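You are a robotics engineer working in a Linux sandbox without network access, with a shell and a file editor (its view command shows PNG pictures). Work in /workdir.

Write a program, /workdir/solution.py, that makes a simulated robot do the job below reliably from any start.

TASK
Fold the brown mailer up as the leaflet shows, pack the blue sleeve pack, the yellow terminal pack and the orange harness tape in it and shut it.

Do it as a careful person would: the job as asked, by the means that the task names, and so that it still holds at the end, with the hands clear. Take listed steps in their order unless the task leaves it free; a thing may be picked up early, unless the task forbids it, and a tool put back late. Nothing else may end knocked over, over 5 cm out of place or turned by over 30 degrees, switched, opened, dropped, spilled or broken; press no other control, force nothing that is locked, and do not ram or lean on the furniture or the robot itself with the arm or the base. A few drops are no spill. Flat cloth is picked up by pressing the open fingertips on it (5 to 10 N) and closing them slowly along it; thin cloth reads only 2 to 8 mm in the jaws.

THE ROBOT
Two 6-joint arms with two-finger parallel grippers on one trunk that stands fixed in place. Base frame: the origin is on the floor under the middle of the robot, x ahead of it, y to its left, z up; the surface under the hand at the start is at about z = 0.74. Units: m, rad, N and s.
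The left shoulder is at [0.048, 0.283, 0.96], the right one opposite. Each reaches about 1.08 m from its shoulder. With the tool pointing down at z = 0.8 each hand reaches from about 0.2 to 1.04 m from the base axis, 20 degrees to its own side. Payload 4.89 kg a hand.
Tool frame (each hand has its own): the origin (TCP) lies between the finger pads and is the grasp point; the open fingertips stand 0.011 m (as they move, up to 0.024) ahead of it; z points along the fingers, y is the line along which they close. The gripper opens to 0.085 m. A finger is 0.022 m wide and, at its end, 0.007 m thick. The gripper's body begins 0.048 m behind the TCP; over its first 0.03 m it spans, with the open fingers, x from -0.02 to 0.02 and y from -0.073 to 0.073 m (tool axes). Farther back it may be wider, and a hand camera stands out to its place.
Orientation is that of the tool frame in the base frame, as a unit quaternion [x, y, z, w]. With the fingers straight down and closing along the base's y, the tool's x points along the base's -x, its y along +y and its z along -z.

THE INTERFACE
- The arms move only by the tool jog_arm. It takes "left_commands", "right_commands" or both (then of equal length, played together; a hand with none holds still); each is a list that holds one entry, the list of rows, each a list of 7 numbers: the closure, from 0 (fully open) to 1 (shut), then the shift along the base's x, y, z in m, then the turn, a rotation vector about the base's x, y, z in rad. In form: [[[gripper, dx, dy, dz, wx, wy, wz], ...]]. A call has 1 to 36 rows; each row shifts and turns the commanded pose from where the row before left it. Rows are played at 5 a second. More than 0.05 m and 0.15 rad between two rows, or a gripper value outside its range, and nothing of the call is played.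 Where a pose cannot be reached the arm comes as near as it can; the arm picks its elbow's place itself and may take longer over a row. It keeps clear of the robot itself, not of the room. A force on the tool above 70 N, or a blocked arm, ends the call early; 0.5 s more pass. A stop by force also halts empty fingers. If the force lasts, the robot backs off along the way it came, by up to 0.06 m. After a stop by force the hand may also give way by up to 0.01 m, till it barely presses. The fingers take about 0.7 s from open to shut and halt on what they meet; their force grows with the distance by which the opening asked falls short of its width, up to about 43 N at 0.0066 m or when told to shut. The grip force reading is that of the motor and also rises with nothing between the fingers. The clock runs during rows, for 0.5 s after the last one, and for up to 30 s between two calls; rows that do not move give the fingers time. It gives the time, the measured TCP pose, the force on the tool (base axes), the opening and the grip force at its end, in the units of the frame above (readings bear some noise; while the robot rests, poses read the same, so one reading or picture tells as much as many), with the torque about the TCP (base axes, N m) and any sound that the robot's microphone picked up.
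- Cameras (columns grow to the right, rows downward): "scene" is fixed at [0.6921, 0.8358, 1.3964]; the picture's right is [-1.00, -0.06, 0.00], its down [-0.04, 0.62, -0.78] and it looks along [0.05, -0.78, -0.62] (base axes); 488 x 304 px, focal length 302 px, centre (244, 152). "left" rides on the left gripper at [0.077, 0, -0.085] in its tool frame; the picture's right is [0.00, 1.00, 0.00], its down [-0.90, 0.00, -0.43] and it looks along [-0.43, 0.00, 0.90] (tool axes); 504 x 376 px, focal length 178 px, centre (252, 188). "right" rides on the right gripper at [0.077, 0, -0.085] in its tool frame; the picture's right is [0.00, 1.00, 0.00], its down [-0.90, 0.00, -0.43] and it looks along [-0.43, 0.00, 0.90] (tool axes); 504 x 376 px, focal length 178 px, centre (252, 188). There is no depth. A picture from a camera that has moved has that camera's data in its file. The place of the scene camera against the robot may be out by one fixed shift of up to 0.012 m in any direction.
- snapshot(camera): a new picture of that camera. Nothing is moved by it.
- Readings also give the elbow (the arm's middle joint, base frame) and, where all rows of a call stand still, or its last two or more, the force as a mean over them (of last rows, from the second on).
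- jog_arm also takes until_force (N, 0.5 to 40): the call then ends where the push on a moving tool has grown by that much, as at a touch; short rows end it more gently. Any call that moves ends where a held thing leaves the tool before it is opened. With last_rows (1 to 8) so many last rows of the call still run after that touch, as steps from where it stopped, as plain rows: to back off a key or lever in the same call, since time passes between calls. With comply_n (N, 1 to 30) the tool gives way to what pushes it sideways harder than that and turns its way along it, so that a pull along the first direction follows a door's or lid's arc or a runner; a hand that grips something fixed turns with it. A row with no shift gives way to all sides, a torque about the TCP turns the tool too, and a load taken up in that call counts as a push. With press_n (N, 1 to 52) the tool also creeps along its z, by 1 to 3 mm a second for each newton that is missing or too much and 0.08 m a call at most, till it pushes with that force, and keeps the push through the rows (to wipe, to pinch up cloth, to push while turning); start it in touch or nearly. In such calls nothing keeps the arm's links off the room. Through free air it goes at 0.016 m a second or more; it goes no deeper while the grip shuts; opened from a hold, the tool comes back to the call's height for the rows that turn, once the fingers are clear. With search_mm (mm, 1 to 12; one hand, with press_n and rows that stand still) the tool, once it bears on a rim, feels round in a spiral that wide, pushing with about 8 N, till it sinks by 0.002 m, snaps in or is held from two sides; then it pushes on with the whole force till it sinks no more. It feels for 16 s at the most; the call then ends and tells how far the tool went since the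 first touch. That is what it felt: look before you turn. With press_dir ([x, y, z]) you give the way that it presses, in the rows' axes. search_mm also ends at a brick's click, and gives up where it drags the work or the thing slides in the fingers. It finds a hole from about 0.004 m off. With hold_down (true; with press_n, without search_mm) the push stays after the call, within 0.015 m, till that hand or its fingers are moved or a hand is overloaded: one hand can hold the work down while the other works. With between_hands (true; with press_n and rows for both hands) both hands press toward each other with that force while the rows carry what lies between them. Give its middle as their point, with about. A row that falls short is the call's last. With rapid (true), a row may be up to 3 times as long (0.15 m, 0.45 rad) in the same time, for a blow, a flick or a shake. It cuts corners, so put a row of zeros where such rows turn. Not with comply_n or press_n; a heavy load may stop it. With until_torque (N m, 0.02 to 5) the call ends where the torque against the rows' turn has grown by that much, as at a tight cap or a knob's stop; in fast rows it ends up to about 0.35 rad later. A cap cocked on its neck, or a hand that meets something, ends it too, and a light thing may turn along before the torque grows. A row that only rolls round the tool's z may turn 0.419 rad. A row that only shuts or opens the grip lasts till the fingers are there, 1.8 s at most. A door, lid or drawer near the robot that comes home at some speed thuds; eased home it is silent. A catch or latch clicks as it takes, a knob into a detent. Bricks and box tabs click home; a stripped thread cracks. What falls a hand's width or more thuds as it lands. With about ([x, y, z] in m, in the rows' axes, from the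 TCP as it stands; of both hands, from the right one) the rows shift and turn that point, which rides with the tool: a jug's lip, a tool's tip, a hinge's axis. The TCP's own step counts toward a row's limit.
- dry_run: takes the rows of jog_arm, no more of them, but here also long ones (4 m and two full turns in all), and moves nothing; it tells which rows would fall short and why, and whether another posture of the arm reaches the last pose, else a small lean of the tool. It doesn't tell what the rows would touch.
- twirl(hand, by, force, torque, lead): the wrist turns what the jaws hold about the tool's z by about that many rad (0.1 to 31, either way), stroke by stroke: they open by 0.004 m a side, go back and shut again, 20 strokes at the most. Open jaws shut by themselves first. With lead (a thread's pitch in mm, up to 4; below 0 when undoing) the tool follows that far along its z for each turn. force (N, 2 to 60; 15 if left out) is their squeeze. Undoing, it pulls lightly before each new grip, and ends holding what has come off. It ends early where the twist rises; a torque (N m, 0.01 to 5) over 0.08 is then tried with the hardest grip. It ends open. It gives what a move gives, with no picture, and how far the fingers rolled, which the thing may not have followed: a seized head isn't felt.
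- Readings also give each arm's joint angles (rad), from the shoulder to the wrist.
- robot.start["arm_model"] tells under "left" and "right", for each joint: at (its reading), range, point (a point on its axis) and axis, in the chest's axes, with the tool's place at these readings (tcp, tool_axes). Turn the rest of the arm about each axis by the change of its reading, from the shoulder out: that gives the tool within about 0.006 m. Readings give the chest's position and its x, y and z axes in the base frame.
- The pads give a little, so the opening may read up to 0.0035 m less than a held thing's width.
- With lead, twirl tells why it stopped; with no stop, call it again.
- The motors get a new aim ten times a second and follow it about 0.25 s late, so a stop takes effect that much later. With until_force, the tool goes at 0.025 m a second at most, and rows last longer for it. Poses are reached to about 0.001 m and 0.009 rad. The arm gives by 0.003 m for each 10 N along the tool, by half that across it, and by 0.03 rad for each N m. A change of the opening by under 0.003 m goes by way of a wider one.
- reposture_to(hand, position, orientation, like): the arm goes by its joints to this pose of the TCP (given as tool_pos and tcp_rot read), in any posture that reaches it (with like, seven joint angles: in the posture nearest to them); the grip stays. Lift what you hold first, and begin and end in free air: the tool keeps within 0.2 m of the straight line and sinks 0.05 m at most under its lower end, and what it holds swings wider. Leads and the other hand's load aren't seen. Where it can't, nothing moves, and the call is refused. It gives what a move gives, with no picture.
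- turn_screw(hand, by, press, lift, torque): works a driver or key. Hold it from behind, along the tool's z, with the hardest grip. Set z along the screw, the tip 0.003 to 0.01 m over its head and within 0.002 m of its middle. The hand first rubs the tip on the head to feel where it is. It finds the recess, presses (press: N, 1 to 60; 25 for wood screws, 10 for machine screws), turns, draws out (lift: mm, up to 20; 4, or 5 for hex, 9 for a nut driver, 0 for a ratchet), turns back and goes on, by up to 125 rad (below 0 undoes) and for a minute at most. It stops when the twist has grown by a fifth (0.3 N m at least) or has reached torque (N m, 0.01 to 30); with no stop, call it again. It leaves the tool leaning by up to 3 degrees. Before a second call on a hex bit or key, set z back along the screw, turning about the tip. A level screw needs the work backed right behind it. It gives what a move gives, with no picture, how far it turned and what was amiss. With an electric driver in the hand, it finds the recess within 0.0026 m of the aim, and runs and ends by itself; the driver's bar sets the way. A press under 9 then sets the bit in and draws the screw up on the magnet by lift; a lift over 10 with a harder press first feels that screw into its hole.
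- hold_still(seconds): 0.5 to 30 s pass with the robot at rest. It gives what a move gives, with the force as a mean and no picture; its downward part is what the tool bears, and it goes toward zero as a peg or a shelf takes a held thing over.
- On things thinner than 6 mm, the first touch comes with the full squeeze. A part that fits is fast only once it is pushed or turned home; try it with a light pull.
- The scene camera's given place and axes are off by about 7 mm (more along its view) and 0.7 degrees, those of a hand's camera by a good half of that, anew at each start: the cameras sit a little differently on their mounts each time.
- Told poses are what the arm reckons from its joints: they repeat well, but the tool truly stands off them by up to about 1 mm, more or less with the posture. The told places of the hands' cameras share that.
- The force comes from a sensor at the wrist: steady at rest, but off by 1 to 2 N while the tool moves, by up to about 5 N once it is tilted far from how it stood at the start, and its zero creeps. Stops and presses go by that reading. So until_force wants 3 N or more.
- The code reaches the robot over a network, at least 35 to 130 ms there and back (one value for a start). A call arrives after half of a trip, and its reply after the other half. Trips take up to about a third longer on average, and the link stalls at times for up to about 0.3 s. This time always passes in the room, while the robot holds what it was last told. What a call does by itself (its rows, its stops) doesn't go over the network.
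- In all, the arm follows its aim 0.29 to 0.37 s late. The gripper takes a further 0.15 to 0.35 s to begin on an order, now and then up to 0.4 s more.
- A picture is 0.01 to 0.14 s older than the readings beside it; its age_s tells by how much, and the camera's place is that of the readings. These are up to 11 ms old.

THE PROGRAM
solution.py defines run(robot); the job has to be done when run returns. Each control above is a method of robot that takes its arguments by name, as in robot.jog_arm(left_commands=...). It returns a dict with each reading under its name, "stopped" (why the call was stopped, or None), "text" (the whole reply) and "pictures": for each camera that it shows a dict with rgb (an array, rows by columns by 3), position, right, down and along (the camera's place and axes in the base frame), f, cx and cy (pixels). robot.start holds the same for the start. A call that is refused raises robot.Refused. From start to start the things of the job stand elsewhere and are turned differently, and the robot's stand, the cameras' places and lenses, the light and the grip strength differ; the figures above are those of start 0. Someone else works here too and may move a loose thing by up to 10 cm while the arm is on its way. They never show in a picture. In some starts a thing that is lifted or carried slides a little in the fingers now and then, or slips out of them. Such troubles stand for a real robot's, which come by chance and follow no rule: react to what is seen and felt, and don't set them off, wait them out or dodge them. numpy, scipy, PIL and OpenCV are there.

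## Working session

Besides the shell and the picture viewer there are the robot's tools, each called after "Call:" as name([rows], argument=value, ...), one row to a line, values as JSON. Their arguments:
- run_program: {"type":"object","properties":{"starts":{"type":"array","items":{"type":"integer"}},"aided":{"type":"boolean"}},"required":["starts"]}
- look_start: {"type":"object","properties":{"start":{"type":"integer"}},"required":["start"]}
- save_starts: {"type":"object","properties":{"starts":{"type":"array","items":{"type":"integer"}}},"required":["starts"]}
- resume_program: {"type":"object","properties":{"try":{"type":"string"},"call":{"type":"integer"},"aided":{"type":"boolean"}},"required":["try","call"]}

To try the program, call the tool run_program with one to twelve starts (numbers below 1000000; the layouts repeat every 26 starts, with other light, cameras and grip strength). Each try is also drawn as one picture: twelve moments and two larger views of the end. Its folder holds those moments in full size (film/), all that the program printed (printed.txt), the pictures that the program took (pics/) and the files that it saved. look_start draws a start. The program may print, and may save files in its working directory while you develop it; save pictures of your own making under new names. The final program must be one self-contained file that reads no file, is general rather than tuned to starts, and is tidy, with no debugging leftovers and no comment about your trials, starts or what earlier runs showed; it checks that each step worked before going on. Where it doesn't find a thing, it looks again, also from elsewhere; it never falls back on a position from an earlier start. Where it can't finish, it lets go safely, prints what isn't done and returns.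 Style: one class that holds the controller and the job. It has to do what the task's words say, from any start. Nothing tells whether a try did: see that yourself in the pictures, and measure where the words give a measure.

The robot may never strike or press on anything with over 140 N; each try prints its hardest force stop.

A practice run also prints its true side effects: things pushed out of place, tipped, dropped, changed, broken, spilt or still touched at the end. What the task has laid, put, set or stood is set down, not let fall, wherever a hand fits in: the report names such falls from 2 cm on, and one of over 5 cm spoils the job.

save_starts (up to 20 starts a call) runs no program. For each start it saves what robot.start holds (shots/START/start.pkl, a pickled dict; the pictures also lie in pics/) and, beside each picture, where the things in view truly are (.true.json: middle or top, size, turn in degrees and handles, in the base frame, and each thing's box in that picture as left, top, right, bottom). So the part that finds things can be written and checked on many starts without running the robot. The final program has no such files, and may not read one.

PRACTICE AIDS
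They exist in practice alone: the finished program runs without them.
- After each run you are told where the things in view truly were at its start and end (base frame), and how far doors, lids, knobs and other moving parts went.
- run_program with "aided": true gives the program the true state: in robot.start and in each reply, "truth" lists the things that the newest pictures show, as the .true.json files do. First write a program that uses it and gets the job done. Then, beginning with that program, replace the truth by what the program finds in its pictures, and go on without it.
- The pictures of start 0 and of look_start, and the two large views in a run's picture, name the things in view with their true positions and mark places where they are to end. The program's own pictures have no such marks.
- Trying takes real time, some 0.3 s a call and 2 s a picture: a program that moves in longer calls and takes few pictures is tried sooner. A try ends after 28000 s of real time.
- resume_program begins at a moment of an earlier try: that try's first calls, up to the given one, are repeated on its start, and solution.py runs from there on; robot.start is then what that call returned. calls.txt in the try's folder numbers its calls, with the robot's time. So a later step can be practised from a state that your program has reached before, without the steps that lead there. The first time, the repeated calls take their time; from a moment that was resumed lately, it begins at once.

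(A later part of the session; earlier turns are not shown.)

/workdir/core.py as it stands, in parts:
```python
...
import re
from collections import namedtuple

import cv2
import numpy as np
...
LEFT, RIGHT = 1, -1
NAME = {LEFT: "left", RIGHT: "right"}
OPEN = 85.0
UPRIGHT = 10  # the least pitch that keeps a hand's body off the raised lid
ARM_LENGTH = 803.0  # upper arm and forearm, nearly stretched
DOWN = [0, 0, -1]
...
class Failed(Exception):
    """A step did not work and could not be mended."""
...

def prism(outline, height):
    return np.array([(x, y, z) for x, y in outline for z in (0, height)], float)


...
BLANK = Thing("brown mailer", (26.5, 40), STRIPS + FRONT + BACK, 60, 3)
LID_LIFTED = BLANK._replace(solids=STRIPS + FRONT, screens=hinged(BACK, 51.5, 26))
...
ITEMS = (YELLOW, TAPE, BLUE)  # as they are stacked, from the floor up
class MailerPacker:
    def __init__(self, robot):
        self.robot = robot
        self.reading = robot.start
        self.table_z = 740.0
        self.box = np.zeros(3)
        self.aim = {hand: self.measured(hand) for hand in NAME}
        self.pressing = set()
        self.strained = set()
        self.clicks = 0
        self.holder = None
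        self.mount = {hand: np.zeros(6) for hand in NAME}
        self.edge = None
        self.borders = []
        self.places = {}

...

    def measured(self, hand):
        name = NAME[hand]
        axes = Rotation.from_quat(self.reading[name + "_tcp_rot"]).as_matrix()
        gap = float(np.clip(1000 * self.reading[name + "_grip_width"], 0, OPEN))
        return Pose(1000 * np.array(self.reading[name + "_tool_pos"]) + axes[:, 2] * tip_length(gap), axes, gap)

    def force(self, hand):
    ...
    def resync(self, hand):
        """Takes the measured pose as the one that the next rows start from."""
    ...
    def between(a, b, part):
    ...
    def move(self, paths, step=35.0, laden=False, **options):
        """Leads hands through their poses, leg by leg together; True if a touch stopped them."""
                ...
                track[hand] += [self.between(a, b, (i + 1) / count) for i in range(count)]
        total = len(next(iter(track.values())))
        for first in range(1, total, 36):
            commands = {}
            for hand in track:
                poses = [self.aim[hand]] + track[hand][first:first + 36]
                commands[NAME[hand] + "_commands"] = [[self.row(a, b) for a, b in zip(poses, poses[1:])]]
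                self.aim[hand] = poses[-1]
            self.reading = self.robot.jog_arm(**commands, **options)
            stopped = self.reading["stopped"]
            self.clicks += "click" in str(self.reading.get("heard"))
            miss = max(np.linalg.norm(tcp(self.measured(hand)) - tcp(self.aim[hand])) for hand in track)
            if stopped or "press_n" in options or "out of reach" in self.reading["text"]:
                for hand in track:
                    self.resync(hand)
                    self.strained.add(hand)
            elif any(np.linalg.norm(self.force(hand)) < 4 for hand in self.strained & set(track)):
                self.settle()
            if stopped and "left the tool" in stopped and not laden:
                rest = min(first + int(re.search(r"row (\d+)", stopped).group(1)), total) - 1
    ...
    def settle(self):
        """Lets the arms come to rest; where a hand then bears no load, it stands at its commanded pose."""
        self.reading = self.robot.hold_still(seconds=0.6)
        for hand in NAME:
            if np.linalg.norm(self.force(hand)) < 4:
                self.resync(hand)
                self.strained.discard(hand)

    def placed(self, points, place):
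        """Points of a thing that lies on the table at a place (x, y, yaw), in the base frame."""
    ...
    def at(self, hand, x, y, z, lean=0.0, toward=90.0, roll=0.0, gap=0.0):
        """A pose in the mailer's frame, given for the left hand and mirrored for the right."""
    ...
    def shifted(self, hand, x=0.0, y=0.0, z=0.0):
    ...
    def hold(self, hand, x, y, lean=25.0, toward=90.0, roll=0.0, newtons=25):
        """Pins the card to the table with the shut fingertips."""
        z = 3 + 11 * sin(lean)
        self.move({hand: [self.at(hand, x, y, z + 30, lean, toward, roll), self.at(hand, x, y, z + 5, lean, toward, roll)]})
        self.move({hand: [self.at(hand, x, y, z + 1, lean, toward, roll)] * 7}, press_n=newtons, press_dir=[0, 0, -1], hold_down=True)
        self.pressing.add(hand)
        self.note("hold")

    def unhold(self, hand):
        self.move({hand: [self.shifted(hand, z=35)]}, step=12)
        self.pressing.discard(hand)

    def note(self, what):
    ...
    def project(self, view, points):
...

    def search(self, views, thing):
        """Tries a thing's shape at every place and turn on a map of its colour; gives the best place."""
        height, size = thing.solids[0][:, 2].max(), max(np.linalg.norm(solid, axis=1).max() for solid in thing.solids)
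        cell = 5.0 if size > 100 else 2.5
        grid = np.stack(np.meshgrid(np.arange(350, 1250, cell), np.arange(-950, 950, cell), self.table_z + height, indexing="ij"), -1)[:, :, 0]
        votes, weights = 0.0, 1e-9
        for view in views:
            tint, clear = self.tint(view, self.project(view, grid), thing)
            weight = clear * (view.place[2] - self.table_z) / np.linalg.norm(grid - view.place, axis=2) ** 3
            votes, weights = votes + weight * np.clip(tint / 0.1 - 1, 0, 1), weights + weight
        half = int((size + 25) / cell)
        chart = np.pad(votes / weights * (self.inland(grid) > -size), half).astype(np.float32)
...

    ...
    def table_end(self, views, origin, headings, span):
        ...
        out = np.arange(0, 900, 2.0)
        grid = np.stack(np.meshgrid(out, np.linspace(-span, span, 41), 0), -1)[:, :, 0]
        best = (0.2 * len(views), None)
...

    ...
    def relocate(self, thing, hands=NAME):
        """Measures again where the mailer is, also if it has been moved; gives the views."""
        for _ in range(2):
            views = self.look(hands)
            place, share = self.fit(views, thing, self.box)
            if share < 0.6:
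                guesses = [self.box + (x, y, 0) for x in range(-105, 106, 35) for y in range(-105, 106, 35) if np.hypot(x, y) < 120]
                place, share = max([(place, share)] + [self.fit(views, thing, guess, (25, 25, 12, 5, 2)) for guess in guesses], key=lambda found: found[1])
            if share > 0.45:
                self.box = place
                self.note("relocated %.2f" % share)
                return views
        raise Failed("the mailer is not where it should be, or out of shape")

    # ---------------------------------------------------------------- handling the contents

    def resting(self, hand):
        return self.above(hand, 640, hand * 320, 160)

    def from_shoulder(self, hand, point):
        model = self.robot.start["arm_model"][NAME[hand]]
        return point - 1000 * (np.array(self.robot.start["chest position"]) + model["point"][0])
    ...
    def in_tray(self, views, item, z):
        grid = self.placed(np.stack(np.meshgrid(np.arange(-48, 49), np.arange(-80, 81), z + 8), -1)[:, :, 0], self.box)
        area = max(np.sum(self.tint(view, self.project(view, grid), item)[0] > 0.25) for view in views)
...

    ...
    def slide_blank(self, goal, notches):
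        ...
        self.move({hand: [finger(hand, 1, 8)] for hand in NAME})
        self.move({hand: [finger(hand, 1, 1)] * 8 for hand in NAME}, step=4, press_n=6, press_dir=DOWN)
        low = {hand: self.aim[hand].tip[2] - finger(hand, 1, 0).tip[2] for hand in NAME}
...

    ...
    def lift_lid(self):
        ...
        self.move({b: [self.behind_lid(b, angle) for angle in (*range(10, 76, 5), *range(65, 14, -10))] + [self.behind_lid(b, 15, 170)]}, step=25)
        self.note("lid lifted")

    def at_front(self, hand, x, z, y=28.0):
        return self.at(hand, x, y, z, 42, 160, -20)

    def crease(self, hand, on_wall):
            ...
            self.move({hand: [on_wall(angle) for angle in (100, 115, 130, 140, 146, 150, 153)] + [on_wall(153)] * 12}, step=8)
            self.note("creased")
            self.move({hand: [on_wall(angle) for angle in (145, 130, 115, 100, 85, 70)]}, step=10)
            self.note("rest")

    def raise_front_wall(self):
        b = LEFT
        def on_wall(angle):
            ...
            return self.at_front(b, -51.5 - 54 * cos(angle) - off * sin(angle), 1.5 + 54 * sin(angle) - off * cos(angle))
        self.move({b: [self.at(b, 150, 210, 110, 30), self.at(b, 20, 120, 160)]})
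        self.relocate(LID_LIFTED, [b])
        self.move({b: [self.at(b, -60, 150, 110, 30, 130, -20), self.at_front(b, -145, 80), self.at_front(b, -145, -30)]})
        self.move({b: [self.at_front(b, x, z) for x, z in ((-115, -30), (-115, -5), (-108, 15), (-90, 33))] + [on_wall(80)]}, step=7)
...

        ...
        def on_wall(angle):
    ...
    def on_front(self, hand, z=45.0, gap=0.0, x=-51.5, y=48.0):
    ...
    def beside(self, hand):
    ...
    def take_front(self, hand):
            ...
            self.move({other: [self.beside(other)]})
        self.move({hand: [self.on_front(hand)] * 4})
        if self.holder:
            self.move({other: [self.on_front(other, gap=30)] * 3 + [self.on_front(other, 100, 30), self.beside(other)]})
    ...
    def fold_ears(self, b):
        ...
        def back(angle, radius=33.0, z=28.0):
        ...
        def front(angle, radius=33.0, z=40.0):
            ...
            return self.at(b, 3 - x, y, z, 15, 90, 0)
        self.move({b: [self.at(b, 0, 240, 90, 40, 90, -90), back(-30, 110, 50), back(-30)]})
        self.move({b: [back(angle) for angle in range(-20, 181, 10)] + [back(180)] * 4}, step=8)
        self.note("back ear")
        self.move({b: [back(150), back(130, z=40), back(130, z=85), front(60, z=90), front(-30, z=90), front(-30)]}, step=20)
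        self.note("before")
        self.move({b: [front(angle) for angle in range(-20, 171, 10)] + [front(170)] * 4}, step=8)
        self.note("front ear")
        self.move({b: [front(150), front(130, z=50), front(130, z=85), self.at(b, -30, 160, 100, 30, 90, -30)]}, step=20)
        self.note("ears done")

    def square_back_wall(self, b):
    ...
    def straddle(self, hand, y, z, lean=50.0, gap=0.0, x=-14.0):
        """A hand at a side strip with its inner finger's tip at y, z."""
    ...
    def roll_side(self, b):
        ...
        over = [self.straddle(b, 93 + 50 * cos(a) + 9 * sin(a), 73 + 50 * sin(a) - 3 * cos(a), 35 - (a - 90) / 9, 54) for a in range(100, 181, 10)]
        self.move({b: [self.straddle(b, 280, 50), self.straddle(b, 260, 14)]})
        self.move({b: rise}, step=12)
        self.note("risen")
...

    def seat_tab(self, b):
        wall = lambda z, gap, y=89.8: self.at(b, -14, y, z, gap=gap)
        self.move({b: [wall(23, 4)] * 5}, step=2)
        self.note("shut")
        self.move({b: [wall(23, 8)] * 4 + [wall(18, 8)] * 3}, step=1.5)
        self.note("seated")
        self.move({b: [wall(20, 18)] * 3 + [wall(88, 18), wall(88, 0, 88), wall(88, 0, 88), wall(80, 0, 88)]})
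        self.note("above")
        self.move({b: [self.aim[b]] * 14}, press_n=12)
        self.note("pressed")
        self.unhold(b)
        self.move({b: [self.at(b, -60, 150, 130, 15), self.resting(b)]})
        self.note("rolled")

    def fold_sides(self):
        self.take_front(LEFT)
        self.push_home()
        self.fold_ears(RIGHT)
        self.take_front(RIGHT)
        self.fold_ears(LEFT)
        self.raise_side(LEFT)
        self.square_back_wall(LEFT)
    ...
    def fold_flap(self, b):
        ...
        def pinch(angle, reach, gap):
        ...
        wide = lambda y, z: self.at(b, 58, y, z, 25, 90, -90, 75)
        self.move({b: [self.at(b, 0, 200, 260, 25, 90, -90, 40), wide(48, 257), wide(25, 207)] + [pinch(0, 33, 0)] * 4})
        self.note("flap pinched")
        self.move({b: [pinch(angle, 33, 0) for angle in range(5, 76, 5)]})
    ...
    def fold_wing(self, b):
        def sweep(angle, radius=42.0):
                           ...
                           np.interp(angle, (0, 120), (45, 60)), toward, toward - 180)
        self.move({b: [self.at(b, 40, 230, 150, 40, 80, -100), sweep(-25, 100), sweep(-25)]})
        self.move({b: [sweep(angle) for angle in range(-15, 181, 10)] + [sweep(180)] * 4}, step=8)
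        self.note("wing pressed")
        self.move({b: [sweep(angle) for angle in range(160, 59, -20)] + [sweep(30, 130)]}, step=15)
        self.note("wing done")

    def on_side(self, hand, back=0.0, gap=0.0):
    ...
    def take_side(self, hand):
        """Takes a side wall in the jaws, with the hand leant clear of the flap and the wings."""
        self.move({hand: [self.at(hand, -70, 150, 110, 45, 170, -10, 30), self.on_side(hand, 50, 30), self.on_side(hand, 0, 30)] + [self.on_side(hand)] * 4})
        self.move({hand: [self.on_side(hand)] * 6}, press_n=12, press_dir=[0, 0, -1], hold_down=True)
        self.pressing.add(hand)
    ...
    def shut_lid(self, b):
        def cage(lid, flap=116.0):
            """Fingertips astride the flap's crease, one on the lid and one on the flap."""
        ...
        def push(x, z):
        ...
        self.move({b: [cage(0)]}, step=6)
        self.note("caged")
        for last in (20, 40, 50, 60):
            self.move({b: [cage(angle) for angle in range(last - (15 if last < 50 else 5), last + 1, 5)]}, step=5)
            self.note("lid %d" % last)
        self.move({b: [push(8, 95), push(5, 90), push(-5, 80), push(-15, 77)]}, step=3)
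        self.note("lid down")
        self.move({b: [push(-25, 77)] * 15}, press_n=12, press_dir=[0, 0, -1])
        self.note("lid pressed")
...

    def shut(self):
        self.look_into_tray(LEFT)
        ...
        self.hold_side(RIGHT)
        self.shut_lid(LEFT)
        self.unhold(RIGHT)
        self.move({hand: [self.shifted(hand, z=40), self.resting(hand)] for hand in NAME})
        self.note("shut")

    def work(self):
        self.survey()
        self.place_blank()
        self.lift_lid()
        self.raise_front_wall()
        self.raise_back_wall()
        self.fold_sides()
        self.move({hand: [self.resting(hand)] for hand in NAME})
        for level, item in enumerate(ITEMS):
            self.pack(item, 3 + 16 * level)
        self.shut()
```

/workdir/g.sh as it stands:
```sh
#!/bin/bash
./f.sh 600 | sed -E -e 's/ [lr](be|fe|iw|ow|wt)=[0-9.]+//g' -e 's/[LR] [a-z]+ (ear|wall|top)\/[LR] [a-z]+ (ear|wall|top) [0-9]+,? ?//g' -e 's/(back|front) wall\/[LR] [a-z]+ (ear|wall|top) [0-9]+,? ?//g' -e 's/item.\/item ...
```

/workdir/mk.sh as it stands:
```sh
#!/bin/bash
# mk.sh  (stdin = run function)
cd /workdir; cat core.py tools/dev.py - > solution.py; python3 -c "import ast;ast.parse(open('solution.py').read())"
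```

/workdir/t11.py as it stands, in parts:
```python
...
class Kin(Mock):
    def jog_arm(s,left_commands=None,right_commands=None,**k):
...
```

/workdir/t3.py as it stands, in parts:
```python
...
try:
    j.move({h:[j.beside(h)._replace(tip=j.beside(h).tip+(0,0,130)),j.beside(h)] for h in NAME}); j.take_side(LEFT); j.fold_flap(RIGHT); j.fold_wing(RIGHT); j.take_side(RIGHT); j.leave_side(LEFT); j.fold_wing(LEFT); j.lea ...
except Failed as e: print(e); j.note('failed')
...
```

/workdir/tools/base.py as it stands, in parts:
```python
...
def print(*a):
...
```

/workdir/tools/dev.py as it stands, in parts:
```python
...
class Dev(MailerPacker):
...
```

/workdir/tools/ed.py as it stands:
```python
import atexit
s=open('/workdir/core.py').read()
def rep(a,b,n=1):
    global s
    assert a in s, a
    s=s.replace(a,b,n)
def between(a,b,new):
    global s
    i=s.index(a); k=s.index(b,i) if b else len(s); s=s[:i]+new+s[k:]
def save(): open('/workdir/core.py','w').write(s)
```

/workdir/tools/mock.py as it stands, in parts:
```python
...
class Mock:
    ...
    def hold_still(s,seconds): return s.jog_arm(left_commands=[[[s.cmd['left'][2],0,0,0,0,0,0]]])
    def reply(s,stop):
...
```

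```bash
cd /workdir && cp core.py core_v2.py && python3 - <<'E'
exec(open('tools/ed.py').read())
# readings and clicks
rep('''    def measured(self, hand):
''','''    def read(self, reply):
        self.reading = reply
        self.clicks += "heard: click" in reply["text"]

    def measured(self, hand):
''')
rep('''            self.reading = self.robot.jog_arm(**commands, **options)
            stopped = self.reading["stopped"]
            self.clicks += "click" in str(self.reading.get("heard"))
''','''            self.read(self.robot.jog_arm(**commands, **options))
            stopped = self.reading["stopped"]
''')
rep('self.reading = self.robot.hold_still(seconds=0.6)','self.read(self.robot.hold_still(seconds=0.6))')
rep('"heard: click" in reply["text"]','bool(re.search("heard:.*click", reply["text"]))')
rep('press_dir=[0, 0, -1]','press_dir=DOWN',9)
# generic colour check
rep('''    def search(self, views, thing):
''','''    def shows(self, views, thing, xs, ys, z):
        """The share of a level patch, between limits in the mailer's frame, that is seen in a thing's colour."""
        grid = self.placed(lattice(np.linspace(*xs, 25), np.linspace(*ys, 25), z), self.box)
        tint, clear = np.concatenate([self.tint(view, self.project(view, grid), thing) for view in views], 1)
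        self.note("shows %s %s %s: %.2f of %.2f" % (xs, ys, z, np.sum(tint > 0.16) / max(np.sum(clear), 1), np.mean(clear)))
        return np.sum(tint > 0.16) / max(np.sum(clear), 1)

    def search(self, views, thing):
''')
rep('''def prism(outline''','''def lattice(xs, ys, z):
    return np.stack(np.meshgrid(xs, ys, z, indexing="ij"), -1)[:, :, 0]


def prism(outline''')
rep('''np.stack(np.meshgrid(np.arange(350, 1250, cell), np.arange(-950, 950, cell), self.table_z + height, indexing="ij"), -1)[:, :, 0]''','''lattice(np.arange(350, 1250, cell), np.arange(-950, 950, cell), self.table_z + height)''')
rep('''np.stack(np.meshgrid(out, np.linspace(-span, span, 41), 0), -1)[:, :, 0]''','''lattice(out, np.linspace(-span, span, 41), 0).swapaxes(0, 1)''')
rep('''np.stack(np.meshgrid(np.arange(-48, 49), np.arange(-80, 81), z + 8), -1)[:, :, 0]''','''lattice(np.arange(-48, 49), np.arange(-80, 81), z + 8)''')
# lid lifted
rep('''        self.note("lid lifted")
''','''        self.note("lid lifted")
        self.move({b: [self.at(b, 150, 210, 110, 30), self.at(b, 20, 120, 160)]})
        if self.shows(self.relocate(LID_LIFTED, [b]), BLANK, (245, 260), (-50, -10), 50) < 0.5:
            raise Failed("the lid has not come up")
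''')
rep('''        self.move({b: [self.at(b, 150, 210, 110, 30), self.at(b, 20, 120, 160)]})
        self.relocate(LID_LIFTED, [b])
''','')
rep('''            self.note("creased")
            self.move({hand: [on_wall(angle) for angle in (145, 130, 115, 100, 85, 70)]}, step=10)
            self.note("rest")
''','''            self.note("creased")
            pressed = self.force(hand)
            self.move({hand: [on_wall(angle) for angle in (145, 130, 115, 100, 85, 70)]}, step=10)
            if np.linalg.norm(pressed - self.force(hand)) < 3:
                raise Failed("the wall was not felt under the fingers")
''')
rep('''        self.move({hand: [self.on_front(hand)] * 4})
''','''        self.pinch(hand, self.on_front(hand), 1)
''')
rep('''    def unhold(self, hand):
''','''    def pinch(self, hand, pose, layers):
        """Shuts the jaws on so many layers of card."""
        self.move({hand: [pose] * 4})
        if abs(self.measured(hand).gap - layers * CARD) > CARD / 2:
            self.settle()
        if abs(self.measured(hand).gap - layers * CARD) > CARD / 2:
            raise Failed("the jaws read %.1f mm on %d layers of card" % (self.measured(hand).gap, layers))

    def unhold(self, hand):
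''')
rep('OPEN = 85.0\n','OPEN = 85.0\nCARD = 3.2\n')
# ears
rep('''        self.move({b: [self.at(b, 0, 240, 90, 40, 90, -90), back(-30, 110, 50), back(-30)]})
        self.move({b: [back(angle) for angle in range(-20, 181, 10)] + [back(180)] * 4}, step=8)
        self.note("back ear")
        self.move({b: [back(150), back(130, z=40), back(130, z=85), front(60, z=90), front(-30, z=90), front(-30)]}, step=20)
        self.note("before")
        self.move({b: [front(angle) for angle in range(-20, 171, 10)] + [front(170)] * 4}, step=8)
        self.note("front ear")
        self.move({b: [front(150), front(130, z=50), front(130, z=85), self.at(b, -30, 160, 100, 30, 90, -30)]}, step=20)
        self.note("ears done")
''','''        for _ in range(2):
            self.move({b: [self.at(b, 0, 240, 90, 40, 90, -90), back(-30, 110, 50), back(-30)]})
            self.move({b: [back(angle) for angle in range(-20, 181, 10)] + [back(180)] * 4}, step=8)
            self.note("back ear")
            self.move({b: [back(150), back(130, z=40), back(130, z=85), front(60, z=90), front(-30, z=90), front(-30)]}, step=20)
            self.move({b: [front(angle) for angle in range(-20, 171, 10)] + [front(170)] * 4}, step=8)
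            self.note("front ear")
            self.move({b: [front(150), front(130, z=50), front(130, z=85), self.at(b, -30, 160, 100, 30, 90, -30)]}, step=20)
            views = self.look_at_side(b)
            if all(self.shows(views, BLANK, (x, x), (105 * b, 125 * b), 50) < 0.5 for x in (-53, 53)):
                return
        raise Failed("an ear on the %s still stands out" % NAME[b])

    def look_at_side(self, hand):
        self.move({hand: [self.at(hand, 0, 130, 150, roll=-90)]})
        views = self.look([hand])
        self.move({hand: [self.beside(hand)]})
        return views
''')
between('    def seat_tab(self, b):','    def fold_sides','''    def seat_tab(self, b):
        """Squeezes the rolled wall, so that its tab lies over the slot, and pushes it down till it clicks."""
        def wall(z, gap, y=89.8):
            return self.at(b, -14, y, z, gap=gap)
        for gap in (7, 8, 5, 8.5, 6):
            self.move({b: [wall(23, gap)] * 6}, step=2)
            self.note("squeezed")
            self.move({b: [wall(18, gap)] * 3}, step=1.5)
            self.note("seated")
            self.move({b: [wall(20, 18)] * 3 + [wall(88, 18), wall(88, 0, 88), wall(88, 0, 88), wall(80, 0, 88)]})
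            self.move({b: [self.aim[b]] * 14}, press_n=14)
            self.note("pressed")
            self.unhold(b)
            if self.clicks:
                self.move({b: [self.at(b, -60, 150, 130, 15), self.resting(b)]})
                self.note("rolled")
                return
            self.move({b: [wall(100, 30, 82), wall(80, 30, 82), wall(23, 30, 81), wall(23, 13, 88.5)]}, step=6)
        raise Failed("the %s tab did not click home" % NAME[b])

''')
rep('''        self.move({b: [self.straddle(b, 280, 50), self.straddle(b, 260, 14)]})
''','''        self.clicks = 0
        self.move({b: [self.straddle(b, 280, 50), self.straddle(b, 260, 14)]})
''')
rep('''wide(48, 257), wide(25, 207)] + [pinch(0, 33, 0)] * 4})
''','''wide(48, 257), wide(25, 207)]})
        self.pinch(b, pinch(0, 33, 0), 1)
''')
rep('''        self.move({b: [self.at(b, 40, 230, 150, 40, 80, -100), sweep(-25, 100), sweep(-25)]})
        self.move({b: [sweep(angle) for angle in range(-15, 181, 10)] + [sweep(180)] * 4}, step=8)
        self.note("wing pressed")
        self.move({b: [sweep(angle) for angle in range(160, 59, -20)] + [sweep(30, 130)]}, step=15)
        self.note("wing done")
''','''        for _ in range(2):
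            self.move({b: [self.at(b, 40, 230, 150, 40, 80, -100), sweep(-25, 100), sweep(-25)]})
            self.move({b: [sweep(angle) for angle in range(-15, 181, 10)] + [sweep(180)] * 4}, step=8)
            self.note("wing pressed")
            self.move({b: [sweep(angle) for angle in range(160, 59, -20)] + [sweep(30, 130)]}, step=15)
            if self.shows(self.look_at_side(b), BLANK, (53, 57), (112 * b, 128 * b), 128) < 0.5:
                return
        raise Failed("the %s wing still stands out" % NAME[b])
''')
rep('''self.on_side(hand, 0, 30)] + [self.on_side(hand)] * 4})
''','''self.on_side(hand, 0, 30)]})
        self.pinch(hand, self.on_side(hand), 3)
''')
rep('''        self.note("caged")
        for last in (20, 40, 50, 60):
            self.move({b: [cage(angle) for angle in range(last - (15 if last < 50 else 5), last + 1, 5)]}, step=5)
            self.note("lid %d" % last)
''','''        for first in (5, 25, 45):
            self.note("caged %d" % first)
            if self.force(b)[2] > 20:
                raise Failed("the lid does not give")
            self.move({b: [cage(first + angle) for angle in (0, 5, 10, 15)]}, step=5)
        self.note("lid 60")
''')
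between('''        self.move({b: [push(-25, 77)] * 15}''','''    def shut(self):''','''        self.move({b: [push(-25, 77)] * 15}, press_n=12, press_dir=DOWN)
        self.note("lid pressed")
        self.unhold(b)
        self.note("lid free")

    def square_front_wall(self, b):
        """Pushes the front wall upright again; the flap leans it outward as it goes in."""
        self.move({b: [self.at_front(b, -100, 110, 0), self.at_front(b, -85, 55, 0)]})
        self.move({b: [self.at_front(b, -60, 55, 0)] * 3}, step=4)
        self.note("front squared")
        self.move({b: [self.at_front(b, -90, 55, 0), self.at_front(b, -100, 110, 60), self.beside(b)]})

    def is_shut(self, hand):
        """Looks across the mailer from one side: no card may show above its rim."""
        self.move({hand: [self.beside(hand)]})
        return self.shows(self.look([hand]), BLANK, (-45, 10), (-80 * hand, -80 * hand), 83) < 0.1

''')
rep('''        self.shut_lid(LEFT)
        self.unhold(RIGHT)
        self.move({hand: [self.shifted(hand, z=40), self.resting(hand)] for hand in NAME})
        self.note("shut")
''','''        self.shut_lid(LEFT)
        self.square_front_wall(LEFT)
        self.unhold(RIGHT)
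        self.move({RIGHT: [self.shifted(RIGHT, z=40), self.resting(RIGHT)]})
        for _ in range(3):
            self.read(self.robot.hold_still(seconds=3))
            if self.is_shut(LEFT):
                self.move({LEFT: [self.resting(LEFT)]})
                self.note("shut")
                return
            self.move({LEFT: [self.at(LEFT, -30, 0, 150, 10, 90, -90)]})
            self.move({LEFT: [self.at(LEFT, -30, 0, 80, 10, 90, -90)]}, until_force=12)
            self.move({LEFT: [self.aim[LEFT]] * 30}, press_n=15, press_dir=DOWN)
            self.unhold(LEFT)
        raise Failed("the lid does not stay down")
''')
between('    def work(self):',None,'''    # ---------------------------------------------------------------- the job

    def let_go(self):
        """Sets down what is carried, opens the jaws and draws both hands back along their fingers."""
        for hand in NAME:
            try:
                self.settle()
                self.resync(hand)
                if self.measured(hand).gap > max(self.aim[hand].gap + 3, 35):
                    self.move({hand: [self.shifted(hand, z=self.table_z + 3 - self.aim[hand].tip[2])]}, step=4, until_force=4)
                opened = self.aim[hand]._replace(gap=min(self.measured(hand).gap + 10, OPEN))
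                self.move({hand: [opened] * 4 + [opened._replace(tip=opened.tip - 100 * opened.axes[:, 2])]}, step=10)
            except (Failed, self.robot.Refused) as trouble:
                print("The %s hand could not be drawn back: %s" % (NAME[hand], trouble))

    def work(self):
        steps = [("find the blank and the contents", self.survey),
                 ("lay the blank ready", self.place_blank),
                 ("lift the lid off the table", self.lift_lid),
                 ("raise the front wall", self.raise_front_wall),
                 ("raise the back wall", self.raise_back_wall),
                 ("fold the ears in and roll the sides over them", self.fold_sides),
                 *(("pack the " + item.name, partial(self.pack, item, 3 + 16 * level)) for level, item in enumerate(ITEMS)),
                 ("shut the mailer", self.shut)]
        while steps:
            try:
                steps[0][1]()
            except (Failed, self.robot.Refused) as trouble:
                self.note("failed %s" % trouble)
                self.let_go()
                print("Stopped: %s. Not done: %s." % (trouble, "; ".join(name for name, _ in steps)))
                return
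            del steps[0]
        print("The mailer is folded, packed and shut.")


def run(robot):
    MailerPacker(robot).work()
''')
rep('from collections import namedtuple\n','from collections import namedtuple\nfrom functools import partial\n')
rep('''        self.holder = None

    # ---------------------------------------------------------------- shutting''','''        self.holder = None
        self.move({hand: [self.resting(hand)] for hand in NAME})

    # ---------------------------------------------------------------- shutting''')
save()
E
cat > full.sh <<'EE'
./mk.sh <<'E'
def run(robot):
    Dev(robot).work()
E
EE
./full.sh; sed -i 's/j.shut_lid(LEFT)$/j.shut_lid(LEFT); j.square_front_wall(LEFT)/' t3.py; grep -q "def look" tools/dev.py || cat >> tools/dev.py <<'E'
    def look(s, *a): return None
    def shows(s, *a): return 0
E
timeout 500 python3 t3.py | ./g.sh | cut -c1-200 | tail -44
```

```text
[4] side taken: L(-9,90,58 g8.7 F0,0,9) R(-50,-220,150 F0,0,0) bw=90 fw=90 | d -1.1,0.3,0.0 
       | L outer wall/L pada 54, L inner wall/L padb 49, front wall/item0 0
[6] flap pinched: L(-8,90,55 g8.6 F0,0,0) R(50,-25,205 g2.3 F0,0,0) bw=90 fw=90 | d -1.6,0.2,0.0 
       | L outer wall/L pada 58, L inner wall/L padb 42, front wall/L linkb 5, front wall/item0 1, R pada/tuck flap 17, R padb/tuck flap 18
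[7] flap bent: L(-7,90,55 g8.7 F1,0,0) R(18,-25,181 g2.4 F-1,0,1) bw=89 fw=90 l=2 tf=74 | d 0.9,0.1,0.1 
       | R pada/tuck flap 17, R padb/tuck flap 21, L outer wall/L pada 53, L inner wall/L padb 43, front wall/L linkb 2, 
[8] flap free: L(-8,90,55 g8.7 F0,0,-1) R(56,-25,219 F0,0,0) bw=90 fw=90 tf=32 | d -2.7,0.2,0.0 
       | front wall/L linkb 3, R pada/tuck flap 17, R padb/tuck flap 16, L outer wall/L pada 57, L inner wall/L padb 47, front wall/item0 2
[9] flap pressed: L(-7,90,55 g8.7 F1,0,-1) R(8,-25,154 F-2,0,6) bw=90 fw=90 l=9 tf=119 | d -2.1,0.4,0.3 
       | front wall/L linkb 3, L outer wall/L pada 41, L inner wall/L padb 41, item2/R inner wall 0, R pada/tuck flap 17, R padb/tuck flap 3
[10] flap done: L(-8,90,55 g8.8 F0,0,-1) R(20,-200,240 F0,0,0) bw=90 fw=90 l=6 tf=61 | d -2.9,0.1,0.0 t1
       | R pada/tuck flap 6, L outer wall/L pada 55, L inner wall/L padb 60, front wall/L linkb 2, 
[12] wing pressed: L(-7,90,55 g8.7 F2,0,1) R(48,-40,115 F-2,0,0) bw=87 fw=90 rlw=178 tf=59 | d -6.4,0.1,0.5 t2
       | front wall/L linkb 4, L outer wall/L pada 52, L inner wall/L padb 50, R folla/R lid wing 6, item0/R inner wall 0, R lid wing/R padb 6, R lid wing/R pada 4
[18] side taken: L(-8,90,55 g8.9 F0,2,-2) R(-8,-90,57 g8.7 F0,-2,9) bw=90 fw=90 l=6 rlw=104 tf=59 | d -5.2,0.4,0.1 t1
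       | R lid wing/R pada 0, L outer wall/L pada 43, L inner wall/L padb 47, R lid wing/R padb 3, front wall/L linkb 4, item0/R inner wall 1, R outer wall/R padb 46, R inner wall/R pada 40, 
[23] wing pressed: L(48,40,115 F-2,0,0) R(-7,-90,55 g8.7 F2,0,1) bw=87 fw=90 llw=178 rlw=103 tf=60 | d -9.6,0.1,0.6 t3
       | L outer wall/L pada 12, L inner wall/L padb 41, R outer wall/R padb 56, R inner wall/R pada 53, L follb/L lid wing 5, L lid wing/L pada 7, front wall/R linka 5, item2/L inner wall 1, L lid wi
[30] side held: L(-50,220,150 F0,0,0) R(0,-92,75 F0,0,25) bw=90 fw=90 llw=104 l=6 rlw=103 tf=59 | d -10.9,0.9,0.1 
       | R outer wall/R padb 52, R inner wall/R pada 52, front wall/R linka 3, L lid wing/L pada 2, back wall/item0 0, back wall/item2 0, item2/L inner wall 0, R pada/R wall top 13
[32] on flap: L(61,0,202 g58.0 F0,0,0) R(0,-94,73 F0,-7,15) bw=90 fw=90 llw=104 l=6 rlw=103 tf=59 | d -11.0,0.5,0.1 
       | R pada/R wall top 12, R outer wall/R pada 8, R padb/R wall top 5, R outer wall/R padb 3
[33] flap down: L(52,1,170 g58.8 F-4,0,20) R(0,-93,73 F1,-5,14) bw=88 fw=90 llw=103 l=10 rlw=103 tf=112 | d -10.8,0.3,0.1 
       | R outer wall/R pada 6, R outer wall/R padb 5, R pada/R wall top 3, R padb/R wall top 3, L padb/tuck flap 23, 
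[34] behind: L(29,0,165 g47.3 F-2,1,10) R(0,-93,72 F0,-7,12) bw=89 fw=90 llw=103 l=17 rlw=103 tf=107 | d -10.7,0.6,0.0 
       | L padb/tuck flap 15, R outer wall/R pada 5, R outer wall/R padb 5, R padb/R wall top 3
[35] caged 5: L(27,1,159 g48.1 F-9,1,23) R(0,-93,72 F1,-6,11) bw=86 fw=90 llw=103 l=25 rlw=103 tf=116 | d -10.1,1.2,0.2 
       | L lid wing/tuck flap 1, R lid wing/tuck flap 1, L padb/tuck flap 26, R outer wall/R pada 5, R outer wall/R padb 5, R padb/R wall top 3, 
the lid does not give
[35] failed: L(27,1,159 g48.1 F-9,1,23) R(0,-93,72 F1,-6,11) bw=86 fw=90 llw=103 l=25 rlw=103 tf=116 | d -10.1,1.2,0.2 
      
27.191267251968384 91.79999999999887
```

```bash
cd /workdir && ./full.sh && tail -3 solution.py && grep -c "def let_go" solution.py
```

```text
    def shows(s, *a): return 0
def run(robot):
    Dev(robot).work()
1
```

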